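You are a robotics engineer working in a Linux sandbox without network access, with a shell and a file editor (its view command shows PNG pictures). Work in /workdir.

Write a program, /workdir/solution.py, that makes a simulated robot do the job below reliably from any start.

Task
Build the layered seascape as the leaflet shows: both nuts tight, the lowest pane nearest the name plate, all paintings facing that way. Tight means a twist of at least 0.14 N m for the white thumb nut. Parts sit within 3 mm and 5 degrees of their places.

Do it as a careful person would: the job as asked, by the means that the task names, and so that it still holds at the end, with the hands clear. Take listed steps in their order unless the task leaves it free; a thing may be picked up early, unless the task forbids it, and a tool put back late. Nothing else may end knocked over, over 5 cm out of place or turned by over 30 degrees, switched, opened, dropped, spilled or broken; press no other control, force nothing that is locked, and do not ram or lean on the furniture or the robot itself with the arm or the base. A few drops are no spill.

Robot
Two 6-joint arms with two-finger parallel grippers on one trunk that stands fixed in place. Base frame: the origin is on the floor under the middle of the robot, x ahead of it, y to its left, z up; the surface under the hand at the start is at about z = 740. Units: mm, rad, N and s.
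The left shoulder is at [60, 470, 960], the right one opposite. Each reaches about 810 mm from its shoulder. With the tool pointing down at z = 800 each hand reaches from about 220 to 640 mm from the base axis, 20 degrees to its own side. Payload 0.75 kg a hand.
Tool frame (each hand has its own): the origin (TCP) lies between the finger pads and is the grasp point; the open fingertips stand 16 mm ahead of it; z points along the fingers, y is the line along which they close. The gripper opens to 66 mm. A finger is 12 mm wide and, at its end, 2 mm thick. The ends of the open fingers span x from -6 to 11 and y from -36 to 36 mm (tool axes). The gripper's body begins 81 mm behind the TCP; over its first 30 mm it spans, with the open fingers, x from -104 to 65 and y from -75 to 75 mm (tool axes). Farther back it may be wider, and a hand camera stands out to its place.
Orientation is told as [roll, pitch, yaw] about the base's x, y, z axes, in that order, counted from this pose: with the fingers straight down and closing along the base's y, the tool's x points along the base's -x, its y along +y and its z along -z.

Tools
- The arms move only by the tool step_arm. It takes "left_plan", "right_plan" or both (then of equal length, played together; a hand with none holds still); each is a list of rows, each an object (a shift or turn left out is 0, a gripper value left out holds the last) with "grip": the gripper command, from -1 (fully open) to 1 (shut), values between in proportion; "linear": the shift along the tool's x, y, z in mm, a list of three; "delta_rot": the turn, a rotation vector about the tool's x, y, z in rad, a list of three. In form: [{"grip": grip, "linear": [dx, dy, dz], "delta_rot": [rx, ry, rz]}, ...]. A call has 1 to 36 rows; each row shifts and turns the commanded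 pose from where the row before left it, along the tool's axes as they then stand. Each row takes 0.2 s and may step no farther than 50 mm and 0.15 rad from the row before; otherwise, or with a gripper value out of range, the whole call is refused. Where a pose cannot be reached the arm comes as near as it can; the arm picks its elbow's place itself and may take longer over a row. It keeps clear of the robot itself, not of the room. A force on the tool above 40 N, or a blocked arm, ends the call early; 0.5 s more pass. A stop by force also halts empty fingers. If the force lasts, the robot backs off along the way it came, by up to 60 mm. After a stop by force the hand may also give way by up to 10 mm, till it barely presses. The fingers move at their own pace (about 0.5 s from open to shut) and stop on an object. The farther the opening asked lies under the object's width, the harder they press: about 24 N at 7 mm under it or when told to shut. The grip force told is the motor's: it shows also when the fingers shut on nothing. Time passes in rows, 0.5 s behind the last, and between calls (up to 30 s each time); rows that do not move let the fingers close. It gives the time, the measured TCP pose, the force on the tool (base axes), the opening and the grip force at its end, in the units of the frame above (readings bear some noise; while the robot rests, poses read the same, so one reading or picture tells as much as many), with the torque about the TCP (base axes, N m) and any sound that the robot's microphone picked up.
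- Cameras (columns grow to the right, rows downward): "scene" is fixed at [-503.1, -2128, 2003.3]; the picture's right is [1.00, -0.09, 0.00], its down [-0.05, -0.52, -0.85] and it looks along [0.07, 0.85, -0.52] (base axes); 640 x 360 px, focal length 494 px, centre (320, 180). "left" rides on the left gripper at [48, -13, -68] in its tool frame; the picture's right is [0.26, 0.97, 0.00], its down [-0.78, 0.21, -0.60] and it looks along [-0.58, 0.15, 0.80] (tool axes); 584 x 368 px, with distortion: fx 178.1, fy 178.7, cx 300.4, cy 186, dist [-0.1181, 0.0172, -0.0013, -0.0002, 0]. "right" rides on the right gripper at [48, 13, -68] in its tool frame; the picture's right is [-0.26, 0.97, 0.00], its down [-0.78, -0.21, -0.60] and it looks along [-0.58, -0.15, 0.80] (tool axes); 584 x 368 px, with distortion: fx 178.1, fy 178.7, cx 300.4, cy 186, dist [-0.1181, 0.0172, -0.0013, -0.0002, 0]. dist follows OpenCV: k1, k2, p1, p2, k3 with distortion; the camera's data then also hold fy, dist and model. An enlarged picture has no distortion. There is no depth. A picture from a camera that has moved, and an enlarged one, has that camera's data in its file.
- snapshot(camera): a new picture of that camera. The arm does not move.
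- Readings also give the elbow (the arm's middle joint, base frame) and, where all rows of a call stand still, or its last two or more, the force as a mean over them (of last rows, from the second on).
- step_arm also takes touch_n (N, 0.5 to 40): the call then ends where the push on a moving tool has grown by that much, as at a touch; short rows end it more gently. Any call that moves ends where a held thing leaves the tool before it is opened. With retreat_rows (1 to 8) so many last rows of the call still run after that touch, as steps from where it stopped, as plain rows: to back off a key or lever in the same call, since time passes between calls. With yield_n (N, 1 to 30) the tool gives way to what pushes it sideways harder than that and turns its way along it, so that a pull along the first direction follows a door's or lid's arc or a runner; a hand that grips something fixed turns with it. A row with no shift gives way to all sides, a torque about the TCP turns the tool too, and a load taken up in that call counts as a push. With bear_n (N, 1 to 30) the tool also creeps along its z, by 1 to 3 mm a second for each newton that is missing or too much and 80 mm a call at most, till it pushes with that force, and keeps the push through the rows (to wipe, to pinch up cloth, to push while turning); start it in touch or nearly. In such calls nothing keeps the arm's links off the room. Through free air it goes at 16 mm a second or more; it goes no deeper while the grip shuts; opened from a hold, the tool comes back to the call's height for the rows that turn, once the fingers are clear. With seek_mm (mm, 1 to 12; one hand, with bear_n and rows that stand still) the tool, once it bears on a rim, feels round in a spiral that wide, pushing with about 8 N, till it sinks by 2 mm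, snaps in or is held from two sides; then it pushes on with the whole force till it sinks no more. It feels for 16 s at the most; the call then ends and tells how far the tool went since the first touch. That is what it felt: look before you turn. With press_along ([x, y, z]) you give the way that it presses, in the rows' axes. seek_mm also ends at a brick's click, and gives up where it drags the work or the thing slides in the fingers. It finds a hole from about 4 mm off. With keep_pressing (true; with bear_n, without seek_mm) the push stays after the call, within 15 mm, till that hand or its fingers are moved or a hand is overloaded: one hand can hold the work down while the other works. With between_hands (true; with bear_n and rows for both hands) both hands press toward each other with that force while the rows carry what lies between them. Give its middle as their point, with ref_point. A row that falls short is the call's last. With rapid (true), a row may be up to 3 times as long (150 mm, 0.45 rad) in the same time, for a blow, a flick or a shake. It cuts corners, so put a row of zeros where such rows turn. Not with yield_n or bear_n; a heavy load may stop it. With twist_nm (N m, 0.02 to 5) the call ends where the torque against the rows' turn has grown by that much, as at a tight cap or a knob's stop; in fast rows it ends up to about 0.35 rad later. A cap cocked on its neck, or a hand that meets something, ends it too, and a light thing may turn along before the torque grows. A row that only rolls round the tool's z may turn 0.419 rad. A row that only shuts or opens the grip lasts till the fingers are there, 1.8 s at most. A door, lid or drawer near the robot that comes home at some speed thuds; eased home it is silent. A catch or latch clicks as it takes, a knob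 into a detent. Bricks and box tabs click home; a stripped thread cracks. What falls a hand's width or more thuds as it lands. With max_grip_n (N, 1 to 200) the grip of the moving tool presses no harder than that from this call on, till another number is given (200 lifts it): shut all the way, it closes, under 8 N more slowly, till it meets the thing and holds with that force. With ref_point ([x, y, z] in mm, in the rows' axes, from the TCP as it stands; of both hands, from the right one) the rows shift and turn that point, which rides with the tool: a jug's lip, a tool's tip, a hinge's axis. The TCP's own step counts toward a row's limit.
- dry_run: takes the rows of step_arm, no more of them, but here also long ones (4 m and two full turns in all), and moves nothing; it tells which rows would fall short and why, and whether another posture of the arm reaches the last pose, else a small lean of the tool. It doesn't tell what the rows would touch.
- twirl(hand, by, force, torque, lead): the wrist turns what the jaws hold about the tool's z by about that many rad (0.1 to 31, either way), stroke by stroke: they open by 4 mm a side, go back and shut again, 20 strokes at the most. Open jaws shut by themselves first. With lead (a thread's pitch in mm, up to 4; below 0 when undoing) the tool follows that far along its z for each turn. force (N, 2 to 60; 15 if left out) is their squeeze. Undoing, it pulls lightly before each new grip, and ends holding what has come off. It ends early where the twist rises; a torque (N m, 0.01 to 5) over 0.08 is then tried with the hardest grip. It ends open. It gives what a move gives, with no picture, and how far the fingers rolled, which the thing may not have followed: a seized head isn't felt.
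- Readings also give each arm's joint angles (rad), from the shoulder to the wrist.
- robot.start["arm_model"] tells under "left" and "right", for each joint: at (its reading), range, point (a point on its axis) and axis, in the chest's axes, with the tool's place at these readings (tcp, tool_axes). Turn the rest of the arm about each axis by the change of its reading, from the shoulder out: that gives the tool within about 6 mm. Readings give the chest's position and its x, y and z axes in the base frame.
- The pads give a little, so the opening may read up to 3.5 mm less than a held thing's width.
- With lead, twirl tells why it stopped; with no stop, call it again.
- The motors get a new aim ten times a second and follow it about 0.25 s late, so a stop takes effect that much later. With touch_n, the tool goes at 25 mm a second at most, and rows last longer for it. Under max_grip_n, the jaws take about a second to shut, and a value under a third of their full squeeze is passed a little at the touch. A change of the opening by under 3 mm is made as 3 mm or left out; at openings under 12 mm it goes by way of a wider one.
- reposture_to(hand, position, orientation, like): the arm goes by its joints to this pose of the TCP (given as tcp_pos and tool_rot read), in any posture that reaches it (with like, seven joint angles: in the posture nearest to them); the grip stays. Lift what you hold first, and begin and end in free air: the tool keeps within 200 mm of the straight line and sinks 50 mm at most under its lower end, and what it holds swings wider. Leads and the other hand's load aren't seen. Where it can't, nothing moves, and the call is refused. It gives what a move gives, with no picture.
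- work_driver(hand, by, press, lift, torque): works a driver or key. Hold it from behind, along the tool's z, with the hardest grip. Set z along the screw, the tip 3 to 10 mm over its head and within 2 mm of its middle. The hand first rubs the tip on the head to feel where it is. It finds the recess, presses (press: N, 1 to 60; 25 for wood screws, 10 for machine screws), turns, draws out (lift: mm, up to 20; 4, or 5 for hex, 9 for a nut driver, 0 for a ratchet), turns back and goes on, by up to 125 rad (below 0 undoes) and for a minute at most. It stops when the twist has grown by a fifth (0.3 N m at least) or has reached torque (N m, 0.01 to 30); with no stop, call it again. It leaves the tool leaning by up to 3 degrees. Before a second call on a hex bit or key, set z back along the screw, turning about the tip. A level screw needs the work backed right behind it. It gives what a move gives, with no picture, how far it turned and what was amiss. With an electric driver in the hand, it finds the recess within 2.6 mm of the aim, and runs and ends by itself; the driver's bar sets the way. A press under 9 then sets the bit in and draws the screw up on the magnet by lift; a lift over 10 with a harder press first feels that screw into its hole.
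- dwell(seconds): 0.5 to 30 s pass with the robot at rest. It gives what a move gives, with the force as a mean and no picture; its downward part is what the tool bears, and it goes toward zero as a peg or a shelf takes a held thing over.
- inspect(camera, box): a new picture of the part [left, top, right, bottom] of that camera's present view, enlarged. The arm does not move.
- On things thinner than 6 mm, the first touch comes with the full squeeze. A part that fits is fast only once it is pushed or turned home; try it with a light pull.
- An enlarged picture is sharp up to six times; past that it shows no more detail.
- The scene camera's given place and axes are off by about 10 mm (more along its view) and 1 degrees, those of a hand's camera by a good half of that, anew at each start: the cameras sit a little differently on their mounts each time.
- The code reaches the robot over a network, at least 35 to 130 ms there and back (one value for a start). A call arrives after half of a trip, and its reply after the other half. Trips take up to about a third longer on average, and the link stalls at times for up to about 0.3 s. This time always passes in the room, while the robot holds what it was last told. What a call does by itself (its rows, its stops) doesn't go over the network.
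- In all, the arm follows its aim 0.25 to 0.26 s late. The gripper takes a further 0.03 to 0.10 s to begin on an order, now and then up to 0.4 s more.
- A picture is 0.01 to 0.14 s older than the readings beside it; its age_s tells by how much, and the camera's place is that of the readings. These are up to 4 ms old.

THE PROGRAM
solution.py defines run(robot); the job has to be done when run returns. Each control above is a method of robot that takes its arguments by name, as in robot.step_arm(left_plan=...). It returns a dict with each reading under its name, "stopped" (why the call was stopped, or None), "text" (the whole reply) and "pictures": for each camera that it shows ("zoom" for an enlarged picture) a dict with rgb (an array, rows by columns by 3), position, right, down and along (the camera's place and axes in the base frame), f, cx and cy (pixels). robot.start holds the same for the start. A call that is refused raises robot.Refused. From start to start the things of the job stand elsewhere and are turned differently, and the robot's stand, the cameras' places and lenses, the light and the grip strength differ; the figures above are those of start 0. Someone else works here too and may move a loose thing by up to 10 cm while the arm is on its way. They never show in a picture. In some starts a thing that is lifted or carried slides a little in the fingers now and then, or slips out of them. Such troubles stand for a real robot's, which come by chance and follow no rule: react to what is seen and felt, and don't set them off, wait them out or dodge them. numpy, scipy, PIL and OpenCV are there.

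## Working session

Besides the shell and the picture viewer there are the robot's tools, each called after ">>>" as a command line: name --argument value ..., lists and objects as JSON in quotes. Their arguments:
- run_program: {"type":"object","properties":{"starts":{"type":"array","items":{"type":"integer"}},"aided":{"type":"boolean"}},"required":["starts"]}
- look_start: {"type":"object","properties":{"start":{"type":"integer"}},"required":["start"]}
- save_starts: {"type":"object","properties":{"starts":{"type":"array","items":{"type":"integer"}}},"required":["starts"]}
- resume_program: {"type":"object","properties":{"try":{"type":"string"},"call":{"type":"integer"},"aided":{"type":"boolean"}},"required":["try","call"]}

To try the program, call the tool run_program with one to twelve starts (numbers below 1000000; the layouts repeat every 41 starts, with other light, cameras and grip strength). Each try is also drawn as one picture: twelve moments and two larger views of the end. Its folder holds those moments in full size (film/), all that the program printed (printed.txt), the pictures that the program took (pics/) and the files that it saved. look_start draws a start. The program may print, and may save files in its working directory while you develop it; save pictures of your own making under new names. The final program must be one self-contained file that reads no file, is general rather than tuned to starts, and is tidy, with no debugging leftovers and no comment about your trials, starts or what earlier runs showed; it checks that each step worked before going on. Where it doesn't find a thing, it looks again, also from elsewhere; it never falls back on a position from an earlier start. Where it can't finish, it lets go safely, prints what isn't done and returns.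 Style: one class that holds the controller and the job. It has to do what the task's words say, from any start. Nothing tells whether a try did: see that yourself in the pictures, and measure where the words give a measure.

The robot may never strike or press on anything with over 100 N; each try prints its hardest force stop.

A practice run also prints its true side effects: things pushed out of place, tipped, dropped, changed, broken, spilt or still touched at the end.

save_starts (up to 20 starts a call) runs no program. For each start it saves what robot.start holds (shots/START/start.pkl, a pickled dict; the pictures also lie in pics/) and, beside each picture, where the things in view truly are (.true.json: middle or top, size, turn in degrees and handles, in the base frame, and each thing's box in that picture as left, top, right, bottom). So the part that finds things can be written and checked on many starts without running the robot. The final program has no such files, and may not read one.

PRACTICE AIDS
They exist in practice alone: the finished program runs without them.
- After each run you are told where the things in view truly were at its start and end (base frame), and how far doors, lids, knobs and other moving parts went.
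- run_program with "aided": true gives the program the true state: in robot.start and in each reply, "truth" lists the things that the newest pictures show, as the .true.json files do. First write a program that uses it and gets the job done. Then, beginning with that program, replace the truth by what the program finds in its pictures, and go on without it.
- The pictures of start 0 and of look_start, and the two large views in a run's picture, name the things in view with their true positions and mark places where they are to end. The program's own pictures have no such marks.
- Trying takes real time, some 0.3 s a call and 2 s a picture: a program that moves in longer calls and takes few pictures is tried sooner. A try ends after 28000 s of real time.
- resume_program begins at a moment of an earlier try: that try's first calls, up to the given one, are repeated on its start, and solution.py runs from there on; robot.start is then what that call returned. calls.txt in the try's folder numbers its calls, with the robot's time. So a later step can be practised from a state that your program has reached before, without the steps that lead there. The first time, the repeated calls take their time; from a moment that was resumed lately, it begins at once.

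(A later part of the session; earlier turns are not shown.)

```bash
cd /workdir && cat src/c_core.py src/d_motion.py
```

```text
# Prior spread of an arm's errors: joint zeros, sag, shoulder, camera mount, lens, passing slack.
ARM_SPREAD = np.r_[[0.025] * 3, [0.035] * 2, 0.05, 0.002, 0.003, 0.02, 0.02, 0.004, 0.004, 2.0,
                   [0.01] * 3, [4.0] * 3, 0.01, 0.01, 0.01, 0.0012, 0.0015, 0.0015, [0.003] * 3]
ZEROS, SAG, ROOT, MOUNT, LENS, SLACK = (slice(a, b) for a, b in itertools.pairwise((0, 6, 10, 13, 19, 22, 28)))


# What no single fit is trusted beyond: turn, shift, lens (as variances).
FIT_FLOOR = np.array([0.0015] * 3 + [0.15] * 3 + [0.001] * 3) ** 2


def resting(M, shift, yaw):
    """Covariance of the pose of a thing that lies on something level."""
    return spread_about(inv(move(M[:3, 3])) @ M, [0.003, 0.003, yaw, shift, shift, 0.25])


def spread_about(M, deviations):
    """Covariance of a thing's pose M, from deviations about the axes of the frame that M is given in."""
    change = adjoint(inv(M)) * deviations
    return change @ change.T


IN_HOLDER = np.diag([0.012, 0.003, 0.005, 2.0, 0.5, 0.3]) ** 2
IN_SEAT = np.diag([0.004, 0.003, 0.004, 0.4, 0.4, 0.2]) ** 2
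ASKEW = np.diag([0.04, 0.03, 0.01, 1.0, 1.0, 2.0]) ** 2    # of a thing that may have missed its seat
SLIP = np.array([0.003, 0.03, 0.003, 2.0, 0.15, 2.0])      # of a held thing, about the tool's axes

# Where the left hand looks from: x, y, z, and in degrees its yaw and its lean ahead and outward.
SURVEY = ((310, 320, 1000, 0, 0, 0), (330, 200, 960, 70, 10, -20), (320, 120, 990, 20, 12, 0),
          (400, 130, 1000, -90, 0, 0), (440, 110, 980, -30, 25, -15), (600, 280, 1010, -90, 18, 0),
          (480, 330, 1010, -20, 5, 0))


HOVER = 35.0                                # the hand looks from this far over a grasp
SPREAD = 16.0                               # the jaws open this much wider than a thing
STROKE = 2.75                               # the wrist rolls this far to either side
NUT_TWIST = 0.14                            # N m
FREE_RUN = 36.0                             # a nut surely turns this far before it meets the rail

BAR_SEATS = flat(0, 0, np.array([0, pi]), CHANNEL_FLOOR)


def rail_seat(side):
    return flat(0, side * (PIN_Y - RAIL_HOLE_Y), (1 - side) * pi / 2, DECK)


def nut_seats(side):
    return flat(0, side * PIN_Y, np.arange(6) * pi / 3, DECK + RAIL_HEIGHT)


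def pane_seat(number):
    return flat((number - 3) * PITCH, 0, -pi / 2, DECK + NOTCH_FLOOR)


# Ways into the seats, as rows of roll and pitch in degrees, shift, and height of the lowest corner.
# A tilted part enters with one corner, well inside, and then moves over to the walls beside that corner.
BAR_WAY = ((10, 2.5, -2, 2, 12), (10, 2.5, -2, 2, 6.3), (10, 2.5, 1, -1, 6.3), (2, 0.5, 0.7, -0.7, 4.5), (0, 0, 0, 0, 2.5))
RAIL_WAY = ((0, 0, 0, 0, 37), (0, 0, 0, 0, 28), (0, 0, 0, 0, 17), (0, 0, 0, 0, 8), (0, 0, 0, 1, 0))
NUT_WAY = ((0, 0, 0, 0, 11), (0, 0, 0, 0, 7), (0, 0, 0, 0, 3.8))
PANE_WAY = ((0, 5, -2.5, 0, 20), (0, 5, -2.5, 0, 11.5), (0, 5, 2, 0, 11.5), (0, 1, 1.2, 0, 9), (0, 0, 0, 0, 1))


def ways_in(thing):
    """The thing's poses on its way in, in the frame of its seat: one way for each corner that may lead."""
    steps = np.array([np.multiply(thing.way, (y, x, x, y, 1)) for x in (1, -1) for y in (1, -1)], float)
    turns = pose(radians(steps[..., :3]) * [1, 1, 0])
    return move(steps[..., 2:] - carry(turns, thing.shape.corners)[..., 2:].min(-2) * Z) @ turns


def cramp(gap):
    """The cost of so little room round a hand."""
    return 0.6 * max(7 - gap, 0) + 3 * max(4 - gap, 0) if gap > -2 else np.inf


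def upright_only(thing):
    """Rules out the grasps that can't spin the thing about its axis."""
    distance = np.where(thing.grasps[:, 2, 2] < -0.999, norm(thing.grasps[:, :3, 3], axis=1), np.inf)
    return np.where(distance < distance.min() + 1, 0, np.inf)


class SeascapeBuilder:
    """Controller and job."""

    def __init__(self, robot):
        self.robot = robot
        self.reply = robot.start
        self.state = np.zeros(2 * len(ARM_SPREAD))
        self.cov = np.diag(np.tile(ARM_SPREAD, 2) ** 2)
        self.things = []
        self.arms = {}
        for number, hand in enumerate(SIDE):
            q = backward(hand, reading_pose(self.reply, hand))
            self.arms[hand] = Record(block=np.arange(len(ARM_SPREAD)) + number * len(ARM_SPREAD),
                                     q=q, slack_at=q, aim=q, way=np.zeros(6), trim=np.zeros((2, 6)),
                                     synced=False, held=None)
        for hand, arm in self.arms.items():
            arm.wide = self.view_of(hand, robot.start["pictures"][hand])
        leans, both_ways = np.arange(-56, 57, 8), (0, pi)
        self.base = self.add("base", base_model(), least_size=25, least_share=0.6, width=22,
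                             grasps=grasps((-40, -20, 0, 20, 40), DECK + 9, both_ways, leans[2:-2]))
        self.board = self.add("board", board_model(), least_size=25, least_share=0.5)
        self.leaflet = self.add("leaflet", leaflet_model())
        self.bar = self.add("light bar", bar_model(), least_size=12, least_share=0.6, feature=whiteness, width=22,
                            grasps=grasps((-40, -20, 0, 20, 40), 14.5, both_ways, leans), way=BAR_WAY, short=7.3)
        self.rails = [self.add("rail", rail_model(), least_size=15, least_share=0.52, feature=brownness, width=33.5,
                               grasps=grasps((-55, -33, -11, 11, 33, 55), (16, 23), both_ways, leans), way=RAIL_WAY, short=5.5)
                      for _ in range(2)]
        self.nuts = [self.add("nut", nut_model(), least_size=4, least_share=0.55, feature=whiteness, width=20.7,
                              grasps=grasps(0, (11, 15, 19.5), np.arange(24) * pi / 12, leans), way=NUT_WAY, short=7.0) for _ in range(2)]
        self.panes = [self.add(name + " pane", pane_model(height), least_size=10, least_share=0.42, width=5,
                               grasps=grasps((-20, -10, 0, 10, 20), height - 13, both_ways, leans), way=PANE_WAY, short=5.5)
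                      for name, height in PANES.items()]

    # ------------------------------------------------------------ estimation

    def bend(self, hand, q, errors):
        """How far the joints truly are from their readings."""
        sag = np.zeros(errors.shape[:-1] + (6,))
        sag[..., 1:5] = errors[..., SAG]
        return errors[..., ZEROS] + errors[..., SLACK] + sag * weight_torques(hand, q)

    def root(self, hand, errors):
        lean = errors[..., ROOT]
        return pose(lean * [1, 1, 0], shoulder(hand) + lean * Z) @ move(-shoulder(hand))

    def tool(self, hand, q=None, state=None):
        """Where the tool truly is at these joint readings."""
        arm = self.arms[hand]
        q = arm.q if q is None else q
        errors = (self.state if state is None else state)[..., arm.block]
        return self.root(hand, errors) @ forward(hand, q + self.bend(hand, q, errors))

    def joints(self, hand, M):
        """The joint readings at which the tool truly is at M."""
        errors = self.state[self.arms[hand].block]
        q = backward(hand, inv(self.root(hand, errors)) @ M)
        return q - self.bend(hand, q, errors)

    def camera(self, view, state=None):
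        state = self.state if state is None else state
        mount = untwist(state[..., self.arms[view.hand].block[MOUNT]])
        return self.tool(view.hand, view.q, state) @ view.mount @ mount

    def lens(self, view, state=None):
        return (self.state if state is None else state)[..., self.arms[view.hand].block[LENS]]

    def frame(self, carrier, state=None):
        """The pose of a hand or a thing; with None, of the room."""
        state = self.state if state is None else state
        if carrier is None:
            return np.eye(4)
        if isinstance(carrier, str):
            return self.tool(carrier, state=state)
        return self.frame(carrier.carrier, state) @ carrier.pose @ untwist(state[..., carrier.block])

    def add(self, name, shape, **more):
        """A new thing, not yet found."""
        size = len(self.state)
        self.state, self.cov = np.pad(self.state, (0, 6)), np.pad(self.cov, (0, 6))
        thing = Record(name=name, shape=shape, block=np.arange(size, size + 6), carrier=None, pose=None, **more)
        self.things.append(thing)
        return thing

    def known(self, thing):
        return thing.pose is not None and (not isinstance(thing.carrier, Record) or self.known(thing.carrier))

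    def put(self, thing, carrier, M, spread):
        """Forgets where the thing was: it is at M in its carrier's frame."""
        thing.carrier, thing.pose = carrier, M
        self.cov[thing.block] = self.cov[:, thing.block] = 0
        self.doubt(thing, spread)

    def doubt(self, thing, spread):
        self.cov[np.ix_(thing.block, thing.block)] += spread

    def expect(self, view, place, about=None):
        """The pose in the camera's frame, the lens, and their slopes over the state.

        place gives the pose in the room for a stack of states.
        """
        states = self.state + 1e-5 * np.eye(len(self.state) + 1)[:, 1:]
        M = inv(self.camera(view, states)) @ place(states)
        values = np.c_[twist(inv(M[0] if about is None else about) @ M), self.lens(view, states)]
        return M[0], values[0], (values[1:] - values[0]).T / 1e-5

    def blockers(self, view, thing):
        """What may hide the thing, in the camera's frame."""
        back = inv(self.camera(view))
        result = [(other.shape.outer, back @ self.frame(other))
                  for other in self.things if other is not thing and self.known(other)]
        return result + [(hulls, back @ self.tool(hand, q)) for hand, q, hulls in view.hands]

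    def sight(self, view, shape, place, blockers, more=0):
        """Fits a shape near where it is expected; more adds to the covariance of its pose."""
        self.attend(view.hand, view.q)
        M, values, slopes = self.expect(view, place)
        spread = slopes @ self.cov @ slopes.T + np.diag(FIT_FLOOR)
        spread[:6, :6] += more
        return fit_edges(view, shape, M, values[6:], spread, blockers)

    def absorb(self, view, place, fit):
        """Kalman update with a fit."""
        soften = inv(np.eye(9) + fit.information * FIT_FLOOR)
        information, push = soften @ fit.information, soften @ fit.push
        before = self.state
        for _ in range(2):
            _, values, slopes = self.expect(view, place, fit.pose)
            miss = values - np.r_[np.zeros(6), fit.lens] + slopes @ (before - self.state)
            gain = self.cov @ slopes.T @ inv(np.eye(9) + information @ slopes @ self.cov @ slopes.T)
            self.state = before + gain @ (push - information @ miss)
        self.cov -= gain @ information @ slopes @ self.cov
        self.cov = (self.cov + self.cov.T) / 2
        for thing in self.things:
            if thing.pose is not None:
                thing.pose = thing.pose @ untwist(self.state[thing.block])
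            self.state[thing.block] = 0

    def see(self, view, thing, motion=None):
        """Takes in what the picture tells of the thing. False if it isn't there, None if out of sight.

        motion is the covariance of a usual move since it was last seen; far less and far more are tried too.
        """
        def place(states):
            return self.frame(thing, states)
        blockers, best = self.blockers(view, thing), None
        for level, more in enumerate([0] if motion is None else [0.01 * motion, motion, 16 * motion]):
            fit = self.sight(view, thing.shape, place, blockers, more)
            if fit is None or fit.size < thing.least_size:
                continue
            merit = fit.share - 0.04 * level - 0.04 * max(fit.surprise - 3.5, 0)
            if best is None or merit > best[0]:
                best = merit, fit, more
        if best is None:
            return None
        if best[0] < thing.least_share:
            return False
        self.doubt(thing, best[2])
        self.absorb(view, place, best[1])
        return True

    def see_fingers(self, view):
        """The fingertips show how the camera sits on the hand."""
        def place(states):
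            return self.tool(view.hand, view.q, states)
        fit = self.sight(view, fingers_model(self.opening(view.hand)), place, [])
        if fit is not None and fit.share > 0.6:
            self.absorb(view, place, fit)

    def view_of(self, hand, picture):
        axes = np.eye(4)
        axes[:3] = np.array([picture[key] for key in ("right", "down", "along", "position")]).T
        hands = [(name, arm.q, [planes_of(corners) - [0, 0, 0, 1 if name == hand else 4]
                                for corners in hand_solids(self.opening(name))[:4 if name == hand else None]])
                 for name, arm in self.arms.items()]
        return Record(hand=hand, q=self.arms[hand].q, image=picture["rgb"].astype(np.float32), hands=hands,
                      mount=inv(reading_pose(self.reply, hand)) @ untwist(twist(axes)),
                      focal=np.array([picture["f"], picture.get("fy", picture["f"])]),
                      centre=np.array([picture["cx"], picture["cy"]]) - 0.5,
                      dist=picture.get("dist", np.zeros(5)))

    def opening(self, hand):
        return self.reply[hand + "_opening"]

    def attend(self, hand, q):
        """Makes the arm's slack that of this posture: it changes as the arm moves."""
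        arm = self.arms[hand]
        travel = abs(q - arm.slack_at).max()
        if travel > 0.002:
            slack, kept = arm.block[SLACK], 0.95 * np.exp(-travel / 0.6)
            self.state[slack] *= kept
            self.cov[slack] *= kept
            self.cov[:, slack] *= kept
            self.cov[slack, slack] += (1 - kept ** 2) * ARM_SPREAD[SLACK] ** 2
            arm.slack_at = q

    def call(self, control, **arguments):
        reply = getattr(self.robot, control)(**arguments)
        if "left_tcp_pos" in reply:
            self.reply = reply
            for hand, arm in self.arms.items():
                arm.q = backward(hand, reading_pose(reply, hand))
                self.attend(hand, arm.q)
        return reply

    def photograph(self, hand, points=None):
        """A new picture: of the whole view, or enlarged round these points of the room."""
        arm = self.arms[hand]
        if points is None:
            return self.view_of(hand, self.call("snapshot", camera=hand)["pictures"][hand])
        wide = Record(**{**vars(arm.wide), "q": arm.q})
        pixels = project(wide, carry(inv(self.camera(wide)), points), self.lens(wide))
        size = np.array(wide.image.shape[1::-1])
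        low, high = np.clip(pixels.min(0) - 8, 0, size), np.clip(pixels.max(0) + 8, 0, size)
        half = size * np.clip(((high - low) / size).max(), 0.2, 1) / 2
        middle = np.clip((low + high) / 2, half, size - half)
        part = [int(round(v)) for v in np.r_[middle - half, middle + half]]
        return self.view_of(hand, self.call("inspect", camera=hand, box=part)["pictures"]["zoom"])

    # ------------------------------------------------------------ motion

    def lag(self, hand, q, way):
        """How far the aim must lead each joint, against its weight and its friction."""
        weight, trim = weight_torques(hand, q), self.arms[hand].trim
        friction = JOINT_FRICTION + 0.00155 * abs(weight) * [0, 1, 0, 0, 0, 0]
        return weight * JOINT_GIVE + way * friction + (trim[0] * (1 - way) + trim[1] * (1 + way)) / 2

    def aim_for(self, hand, q, way):
        return np.clip(q + self.lag(hand, q, way), AIM_LOW, AIM_HIGH)

    def sync(self, hand):
        """Sets the aim outright, in free air; rows only tell how it changes."""
        arm = self.arms[hand]
        aim = self.aim_for(hand, arm.q, 0)
        M = forward(hand, aim) @ DOWN
        try:
            reply = self.call("reposture_to", hand=hand, position=M[:3, 3].tolist(),
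                              orientation=Rotation.from_matrix(M[:3, :3]).as_euler("xyz").tolist(),
                              like=list(self.reply[hand + "_joint angles"]))
        except self.robot.Refused:
            return
        arm.aim, arm.way, arm.synced = aim, np.zeros(6), not reply["stopped"]

    def play(self, hand, rows, aim):
        """Plays rows that end at this aim. False after a stop, which leaves the arm at rest where it is."""
        arm = self.arms[hand]
        arm.aim = aim
        for first in range(0, len(rows), 36):
            stopped = self.call("step_arm", **{hand + "_plan": rows[first:first + 36]})["stopped"]
            if stopped:
                arm.aim, arm.way, arm.synced = self.aim_for(hand, arm.q, 0), np.zeros(6), False
            if arm.held is not None and not self.holding(hand, arm.held):
                raise LookupError(f"the {arm.held.name} has left the fingers")
            if stopped:
                return False
        return True

    def drive(self, hand, path, pace=1.0, free=True, grip=None):
        """Moves through these joint readings. In free air, learns from where the arm comes to rest."""
        arm = self.arms[hand]
        q, aims = arm.q, [arm.aim]
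        for target in path:
            way = np.where(abs(target - q) > WORTH_TURNING, np.sign(target - q), arm.way)
            if (way != arm.way)[1:3].any():
                aims.append(self.aim_for(hand, q, way))
            aims.append(self.aim_for(hand, target, way))
            q, arm.way = target, way
        rows = [row for a, b in itertools.pairwise(aims) for row in rows_between(hand, a, b, pace)]
        if grip is not None:
            rows[0]["grip"] = grip
        arrived = self.play(hand, rows + [{}], aims[-1])
        if arrived and free:
            arm.trim += np.where([arm.way <= 0, arm.way > 0], 0.3, 0.1) * np.clip(q - arm.q, -0.02, 0.02)
        return arrived

    def glide(self, hand, poses, **options):
        """Moves the tool through these poses, straight from each to the next."""
        path = np.vstack([line(a, b) for a, b in itertools.pairwise([self.tool(hand), *poses])])
        return self.drive(hand, self.joints(hand, path), **options)

    def lower(self, hand, goal):
        """A short step that may meet something; false if the tool stays above the goal."""
        return self.glide(hand, [goal], pace=0.3, free=False) and (self.tool(hand) - goal)[2, 3] < 3.5

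    def obstacles(self, *skip):
        """Points on all things that stand on the table or the base, but these."""
        return np.vstack([np.empty((0, 3))] + [
            carry(self.frame(thing), thing.shape.cloud) for thing in self.things
            if self.known(thing) and not isinstance(thing.carrier, str) and not any(thing is s for s in skip)])

    def around(self, hand):
        """Points on everything that this hand must not touch on its way."""
        other = self.arms[OTHER[hand]]
        load = [] if other.held is None else [carry(other.held.pose, other.held.shape.cloud)]
        return np.vstack([self.obstacles(), carry(self.tool(OTHER[hand]), np.vstack([HAND_CLOUD] + load))])

    def ground(self, points):
        """Height of the felt or the table under these points; far from the board, of what may stand there."""
        if not self.known(self.board):
            return FLOOR + 130 + 0 * points[..., 0]
        beyond = (abs(carry(inv(self.frame(self.board)), points)[..., :2]) - [275, 380]).max(-1)
        return np.where(beyond < 0, FLOOR, TABLE + np.clip((beyond - 40) / 5, 0, 60))

    def clearance(self, tools, opening, points, load=None):
        """Least gap round a hand at each of these poses; load holds the corners of what it carries."""
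        solids = hand_solids(opening) + ([] if load is None else [load])
        corners = carry(tools, np.vstack(solids))
        gaps = (corners[..., 2] - self.ground(corners)).min(1) + 5
        hulls = [planes_of(corners).astype(np.float32) for corners in solids]
        for number, tool in enumerate(tools):
            local = carry(inv(tool), points).astype(np.float32)
            local = local[(abs(local[:, :2]) < 160).all(1) & (local[:, 2] < 170)]
            for planes in hulls:
                gaps[number] = (planes[:, :3] @ local.T + planes[:, 3:]).max(0).min(initial=gaps[number])
        return gaps

    def travel(self, hand, goal, grip=None):
        """Goes to a pose in free air, over whatever is in the way."""
        if not self.arms[hand].synced:
            self.sync(hand)
        held = self.arms[hand].held
        load = None if held is None else carry(held.pose, held.shape.corners)
        opening = self.opening(hand) if grip is None else max(self.opening(hand), 33 * (1 - grip))
        start, points, best = self.tool(hand), self.around(hand), (-np.inf, None)
        for rise in (None, 0, 25, 50, 80, 110, 150, 200):
            if rise is None:
                path = self.joints(hand, np.array([goal]))
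            else:
                top = max(start[2, 3], goal[2, 3]) + rise
                up, down = (within_reach(hand, move((top - M[2, 3]) * Z) @ M) for M in (start, goal))
                path = self.joints(hand, np.vstack([line(start, up, 60), [down], line(down, goal, 60)]))
            dense = np.vstack([np.linspace(a, b, 2 + int(abs(b - a).max() / 0.04))
                               for a, b in itertools.pairwise([self.arms[hand].q, *path])])
            gaps = self.clearance(self.tool(hand, dense), opening, points, load)
            moved = np.r_[0, np.cumsum(norm(np.diff(self.tool(hand, dense)[:, :3, 3], axis=0), axis=1))]
            wanted = np.minimum(18, np.minimum(gaps[0] + 0.1 * moved, gaps[-1] + 0.1 * (moved[-1] - moved)) - 2)
            if (gaps - wanted).min() > best[0]:
                best = (gaps - wanted).min(), path
            if best[0] >= 0:
                break
        return self.drive(hand, best[1], pace=1.0 if held is None else 0.8, grip=grip)

    def withdraw(self, hand):
        """Takes the hand out of the other one's way."""
        rest = flat(300, 330 * SIDE[hand], 0, 1000) @ DOWN
        if norm(self.tool(hand)[:3, 3] - rest[:3, 3]) > 30:
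            self.travel(hand, rest)

    def grip(self, hand, opening):
        """Sets the opening; 0 is the full squeeze."""
        self.play(hand, [{"grip": grip_for(opening)}], self.arms[hand].aim)

    def roll(self, hand, goal, opening=None, pace=1.0):
        """Turns the last joint alone to this roll. Before a new opening, the other joints are set at rest."""
        arm = self.arms[hand]
        aim, rows = arm.aim, []
        if opening is not None:
            aim, arm.way = self.aim_for(hand, arm.q, 0), np.zeros(6)
            rows = rows_between(hand, arm.aim, aim) + [{"grip": grip_for(opening)}]
        angle = goal + SIDE[hand] * aim[5]
        count = int(abs(angle) / 0.41 / pace) + 1
        rows += [{"delta_rot": [0, 0, angle / count]}] * count
        return self.play(hand, rows, np.r_[aim[:5], -SIDE[hand] * goal])

    def roll_at(self, hand, M):
        """How far the last joint is rolled with the tool at M."""
        return -SIDE[hand] * self.joints(hand, M)[5]

    def twist_felt(self, hand):
        """The torque against a clockwise roll."""
        return -reading_pose(self.reply, hand)[:3, 2] @ self.reply[hand + "_moment"]

    def wound_back(self, hand, M):
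        """The turn about the upright that leaves a tool at M a full stroke to roll."""
        return spin(Z, STROKE + self.roll_at(hand, M))

    def lookout(self, target, distance, toward):
        """An empty hand and a pose from which its camera sees this point, looking about that way."""
        leans = radians([[x, y, 0] for x in range(-60, 61, 12) for y in range(-60, 61, 12) if np.hypot(x, y) < 65])
        turns = (pose(leans)[:, None] @ spin(Z, np.arange(12) * pi / 6) @ DOWN).reshape(-1, 4, 4)
        turns, ranges = np.tile(turns, (3, 1, 1)), np.repeat([1, 1.3, 1.7], len(turns))
        rays = carry(turns, CLEAR_RAY)
        eyes = target - distance * ranges[:, None] * rays
        blocked = np.zeros(len(eyes), bool)
        for thing in filter(self.known, self.things):
            back = inv(self.frame(thing))
            blocked |= hidden(thing.shape.outer, carry(back, target), carry(back, eyes)) & ~hidden(
                thing.shape.outer, carry(back, target), carry(back, target - rays))
        options, points = [], self.obstacles()
        for hand, arm in self.arms.items():
            tools = move(eyes - carry(turns, arm.wide.mount[:3, 3])) @ turns
            cost = (self.effort(hand, tools) + 0.4 * norm(backward(hand, tools) - arm.q, axis=1) + 3 * ranges
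                    + 6 * norm(rays - toward / norm(toward), axis=1) + np.where(blocked, np.inf, 0))
            for batch in np.argsort(cost)[:600].reshape(-1, 20) if arm.held is None else ():
                free = batch[np.isfinite(cost[batch]) & (self.clearance(tools[batch], 66, points) > 20)]
                if len(free):
                    options.append((cost[free[0]], hand, tools[free[0]]))
                    break
        return min(options, key=lambda option: option[0])[1:] if options else None

    def view_from(self, target, distance, toward=-Z, points=None):
        """Takes the camera of an empty hand to where it sees this point, and gives its picture."""
        found = self.lookout(target, distance, toward)
        if found is None:
            return None
        hand, tool = found
        self.make_room(hand, tool)
        self.travel(hand, tool, grip=-1)
        return self.photograph(hand, points)

    def make_room(self, hand, tool):
        """Withdraws the other hand if it is near this one's way."""
        other = self.tool(OTHER[hand])[:3, 3]
        if min(SIDE[hand] * (M[1, 3] - other[1]) for M in (tool, self.tool(hand))) < 300:
            self.withdraw(OTHER[hand])
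```

```bash
cd /workdir && cat src/e_find.py src/f_plan.py
```

```text
    # ------------------------------------------------------------ finding things

    def top_view(self, views, height):
        """Log colours of the plane at this height as seen from above, and where they are known."""
        points = np.dstack([GRID, np.full(GRID.shape[:2], height)])
        layers, weights = [], []
        for view in views:
            camera, lens = self.camera(view), self.lens(view)
            local = carry(inv(camera), points)
            coarse = local[1::3, 1::3]
            shown = in_sight(view, coarse.reshape(-1, 3), lens, self.blockers(view, None))
            shown = cv2.resize(shown.reshape(coarse.shape[:2]).astype(np.uint8), GRID.shape[1::-1])
            feather = np.clip(cv2.distanceTransform(shown, cv2.DIST_L2, 3) / 6 - 0.3, 0, 1)
            steep = (camera[2, 3] - height) / norm(local, axis=2)
            weights.append(feather * steep ** 8 * (steep > 0.4))
            layers.append(np.log(sample(view.image, project(view, local, lens)) + 10))
        layers, weights = np.array(layers), np.array(weights)[..., None]
        total = weights.sum(0) + 1e-9
        rough = (layers * weights).sum(0) / total
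        for layer, weight in zip(layers, weights[..., 0]):
            if (weight > 0.05).any():
                layer -= np.median((layer - rough)[weight > 0.05], axis=0)
        return (layers * weights).sum(0) / total, total[..., 0] > 1e-4

    def match(self, thing, views, poses, shift, yaw):
        """Takes the thing to be at whichever of these poses the pictures bear out best, if any."""
        former, thing.pose, best = thing.pose, None, (0, None)
        for M in poses:
            fits = [self.sight(view, thing.shape, lambda _: M, self.blockers(view, thing), resting(M, shift, yaw))
                    for view in views]
            fits = [fit for fit in fits if fit is not None and fit.size >= thing.least_size]
            support, size = sum(fit.share * fit.size for fit in fits), sum(fit.size for fit in fits)
            if support > (thing.least_share + 0.1) * size and support - 0.6 * size > best[0]:
                best = support - 0.6 * size, M
        if best[1] is None:
            thing.pose = former
            return False
        self.put(thing, None, best[1], resting(best[1], 1.5 * shift, yaw))
        return any([self.see(view, thing) for view in views])

    def survey(self):
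        """Pictures of the whole table from high up, in postures that also tell the arms' errors."""
        views = []
        for hand, side in SIDE.items():
            self.withdraw(hand)
        for hand, side in SIDE.items():
            for x, y, z, yaw, ahead, out in SURVEY if self.arms[hand].held is None else ():
                lean = radians([out * side, -ahead, 0])
                self.travel(hand, pose(lean, (x, y * side, z)) @ spin(Z, radians(yaw * side)) @ DOWN, grip=-1)
                views.append(self.photograph(hand))
            self.withdraw(hand)
        for view in views[::2]:
            self.see_fingers(view)
        return views

    def find_base(self, views):
        """Finds the base, but for a half turn."""
        spots = []
        for view in views:
            logs, known = self.top_view([view], FLOOR + DECK)
            spots += [(*spot, view) for spot in patches(np.clip(warmth(logs), 0, 1), known, (165, 165), 22,
                                                        radians(np.arange(0, 90, 15)), 1)]
        spots.sort(key=lambda spot: -spot[0])
        for _, x, y, yaw, view in spots:
            if self.match(self.base, [view], flat(x, y, yaw + np.arange(4) * pi / 2), 8, 0.12):
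                if sum(bool(self.see(spot[-1], self.base)) for spot in spots if spot[-1] is not view) >= 2:
                    return True
        self.base.pose = None
        return False

    def find_name_plate(self):
        """Turns the base's frame so that the name plate is toward its -x."""
        y, z = np.meshgrid(np.linspace(-1, 1, 15), np.linspace(5, 11, 4))
        patch = np.stack([np.full(y.size, -92), y.ravel(), z.ravel()], 1)
        for turn in sorted((0, pi), key=lambda turn: -np.cos(yaw_of(self.base.pose) + turn)) * 2:
            face = self.base.pose @ spin(Z, turn)
            view = self.view_from(carry(face, (-92, 0, 12)), 170, face[:3, 0] - Z)
            if view is None or not self.see(view, self.base, resting(self.base.pose, 2, 0.01)):
                continue
            tones = []
            for points in (patch * [1, 26, 1], patch * [1, 25, 1] + 62 * np.outer(np.sign(y), Y)):
                local = carry(inv(self.camera(view)) @ self.base.pose @ spin(Z, turn), points)
                local = local[in_sight(view, local, self.lens(view), self.blockers(view, None))]
                if len(local) > 15:
                    colours = sample(view.image, project(view, local, self.lens(view))[None])
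                    tones.append(np.median(warmth(np.log(colours + 10))))
            if len(tones) == 2 and tones[1] > 0.25 and not 0.45 < tones[0] / tones[1] < 0.7:
                half = spin(Z, turn + pi * (tones[0] > 0.6 * tones[1]))
                self.base.pose = self.base.pose @ half
                self.cov[self.base.block] = adjoint(half) @ self.cov[self.base.block]
                self.cov[:, self.base.block] = self.cov[:, self.base.block] @ adjoint(half).T
                return
        raise RuntimeError("the name plate can't be seen")

    def find_board(self, views):
        logs, known = self.top_view(views, FLOOR + 4)
        M = find_board(warmth(logs), known)
        self.put(self.board, None, M, resting(M, 4, 0.015))
        self.put(self.leaflet, self.board, LEAFLET_ON_BOARD, 0)
        for pane, (x, y) in zip(self.panes, HOLDERS):
            self.put(pane, self.board, flat(x, y, -pi / 2, 0), IN_HOLDER)
        return sum(bool(self.see(view, self.board)) for view in views) >= 3

    def spots(self, thing, views):
        """Where on the table the pictures show something like this thing."""
        logs, known = self.top_view(views, FLOOR + 12)
        local = carry(inv(self.frame(self.board)), np.dstack([GRID, 0 * GRID[..., 0]]))
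        size = np.ptp(thing.shape.corners, axis=0)[:2] - 4
        yaws = radians([0, 45] if thing.name == "nut" else np.arange(0, 180, 6))
        known &= (local[..., 0] > -305) & (abs(local[..., 1]) < np.where(local[..., 0] < 50, 480, 405))
        known = cv2.erode(known.astype(np.uint8), np.ones((5, 5))) > 0
        return [spot[1:] for spot in patches(thing.feature(logs), known, size, 3 + size[1] / 3.5, yaws, 4)
                if spot[0] > 0.2]

    def examine(self, thing, x, y, yaw):
        """Looks at a spot from near by; true if the thing lies there, in any way."""
        corners = thing.shape.corners
        middle, length = thing.shape.middle, np.ptp(corners, axis=0).max()
        spot = np.array([x, y, FLOOR])
        view = self.view_from(spot + 12 * Z, 170 + length / 4, points=spot + box(-1, 1, -1, 1, 0, 0) * (35 + length / 4))
        heights = set(np.minimum(self.ground(spot + box(-6, 6, -6, 6, 0, 0)), FLOOR))
        poses = []
        for roll, height in itertools.product(range(4), heights):
            rest = spin(X, roll * pi / 2) @ move(-middle)
            rest = move(-carry(rest, corners)[:, 2].min() * Z) @ rest
            turns = (0, pi) if thing.name != "nut" else np.arange(12) * pi / 6 if roll == 1 else (0,)
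            poses += [flat(x, y, yaw + turn, height) @ rest for turn in turns]
        return view is not None and self.match(thing, [view], poses, 5, 0.1)

    def search(self, thing, views):
        """Finds a thing that lies on the table: in these pictures, or else in new ones of all the table."""
        for _ in range(3):
            thing.pose = None
            if thing is self.base:
                if self.find_base(views):
                    return self.find_name_plate()
            elif views and any(self.examine(thing, *spot) for spot in self.spots(thing, views)):
                return
            views = self.survey()
        raise RuntimeError(f"the {thing.name} can't be found")

    def locate(self, thing):
        """Looks from several sides at the place where a thing is missed, and then searches for it."""
        last = self.frame(thing)
        top = np.r_[carry(last, thing.shape.middle)[:2], carry(last, thing.shape.cloud)[:, 2].max()]
        views = []
        for way in (X, Y, -Y, -X):
            view = self.view_from(top, 250, way - 2.5 * Z)
            if view is None:
                continue
            views.append(view)
            if thing.carrier is None:
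                if self.match(thing, views, [last], 6, 0.08):
                    return
            elif self.check(view, thing.carrier) and self.see(view, thing, ASKEW):
                return
        if thing.name.endswith("pane"):
            raise RuntimeError(f"the {thing.name} can't be found")
        self.search(thing, views)

    # ------------------------------------------------------------ planning

    def effort(self, hand, M):
        """How awkward a pose is for the arm; infinite where it can't be reached."""
        q, length = backward(hand, M) - self.state[self.arms[hand].block[ZEROS]], stretch(hand, M)
        spare = np.minimum(q - JOINT_LOW, JOINT_HIGH - q).min(-1)
        cost = (np.maximum(length - 560, 0) / 20) ** 2 + (np.maximum(0.3 - spare, 0) / 0.17) ** 2
        return np.where((length < REACH) & (spare > 0) & (M[..., 0, 3] > 215), cost, np.inf)

    def efforts(self, hand, thing, poses):
        """How awkward each grasp of the thing is at each of these poses."""
        tools = poses[:, None] @ thing.grasps
        tilt = np.arccos(np.clip(-tools[..., 2, 2], -1, 1))
        pinch = carry(thing.grasps, PINCH)
        cost = (np.maximum(self.effort(hand, tools), self.effort(hand, move(HOVER * Z) @ tools)) + (tilt / 0.8) ** 2
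                + 20 * abs(tools[..., 2, 1]) - 0.5 * tools[..., 2, 0]
                + (norm(pinch[:, :2], axis=1) / 30) ** 2 + (pinch[:, 2] - pinch[:, 2].min()) / 3)
        return np.where(tilt < 1.05, cost, np.inf)

    def hindrance(self, thing, tool, points):
        """The cost of what stands round a grasp, and the opening for it: where room is short, the fingers open less."""
        tools = move(np.outer([0, 15, HOVER], Z)) @ tool
        narrow, wide = cramp(self.clearance(tools, thing.width + SPREAD / 2, points).min()), np.inf
        if narrow < np.inf:
            wide = cramp(self.clearance(tools, thing.width + SPREAD, points).min())
        return (wide, thing.width + SPREAD) if wide <= narrow else (narrow, thing.width + SPREAD / 2)

    def plan(self, thing, goals=None, extra=0, skip=()):
        """The best hand, grasp, opening and goal to take the thing, and in one go to one of these poses, if any."""
        start = self.frame(thing)
        costs = {hand: self.efforts(hand, thing, start[None]) + extra
                 + (0 if goals is None else self.efforts(hand, thing, goals)) for hand in SIDE}
        here, there = self.obstacles(*skip), self.obstacles(thing, *skip)
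        best = Record(cost=np.inf)
        for least, hand, number in sorted((least, hand, number) for hand in SIDE
                                          for number, least in enumerate(costs[hand].min(0))):
            if least >= best.cost:
                break
            grasp = thing.grasps[number]
            hindrance, opening = self.hindrance(thing, start @ grasp, here)
            cost = costs[hand][:, number] + hindrance
            for goal in np.argsort(cost)[:40]:
                if cost[goal] < best.cost and goals is not None:
                    tools = move(np.outer([10, 25, 45], Z)) @ goals[goal] @ grasp
                    cost[goal] += cramp(self.clearance(tools, thing.width + SPREAD, there).min())
                if cost[goal] < best.cost:
                    best = Record(hand=hand, grasp=grasp, opening=opening, goal=goal, cost=cost[goal])
        return best

    def onward(self, thing, poses, goals, extra=0):
        """For each pose, the least effort of taking the thing from there to one of the goals."""
        return np.min([(self.efforts(hand, thing, poses) + (self.efforts(hand, thing, goals) + extra).min(0)).min(1)
                       for hand in SIDE], axis=0)

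    def free_places(self, thing, avoid):
        """Poses on the felt where the thing can stand, and how much room it has at each."""
        x, y, yaw = (a.ravel() for a in np.meshgrid(np.arange(-250, 50, 40), np.arange(-340, 341, 40),
                                                    np.arange(0, 2 * pi, pi / 6 if thing.name != "nut" else pi / 2)))
        local = flat(x, y, yaw, 0)
        local = local[(abs(carry(local, thing.shape.corners)[..., :2]) < [268, 372]).all((1, 2))]
        poses = self.frame(self.board) @ local
        outline = carry(poses, np.unique(cloud(thing.shape.corners, 12) * [1, 1, 0], axis=0))[..., :2]
        room = KDTree(np.vstack([self.obstacles(thing), avoid])[:, :2]).query(outline)[0].min(1)
        return poses[room > 20], room[room > 20]

    def way_home(self):
        """The base's poses from now till the hands reach its studs and slots from above."""
        def places(front, side):
            x, y = (a.ravel() for a in np.meshgrid(np.arange(front, -65, 15), np.arange(-side, side + 1, 15)))
            poses = np.vstack([way[-1:], self.frame(self.board) @ flat(x, y, 0, 0)])
            return poses, norm((poses - way[-1])[:, :2, 3], axis=1) / 100 + 1.5 * (np.arange(len(poses)) > 0)

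        def spinning(thing, at):
            return np.min([(self.efforts(hand, thing, at) + upright_only(thing)).min(1) for hand in SIDE], axis=0)

        way = [self.base.pose]
        if abs(wrap(yaw_of(way[0]) - yaw_of(self.frame(self.board)))) > 0.35:
            poses, cost = places(-150, 60)
            way.append(poses[1 + np.argmin((cost + spinning(self.base, poses))[1:])])
        poses, cost = places(-178, 75)
        for nut, side in zip(self.nuts, (1, -1)):
            cost += 2 * np.minimum(spinning(nut, poses @ nut_seats(side)[0]), 60)
        for number, pane in enumerate(self.panes):
            if pane.carrier is not self.base:
                cost += 0.5 * np.minimum(self.onward(pane, poses @ pane_seat(number), self.frame(pane)[None]), 60)
        return way + [poses[np.argmin(cost)]]
```

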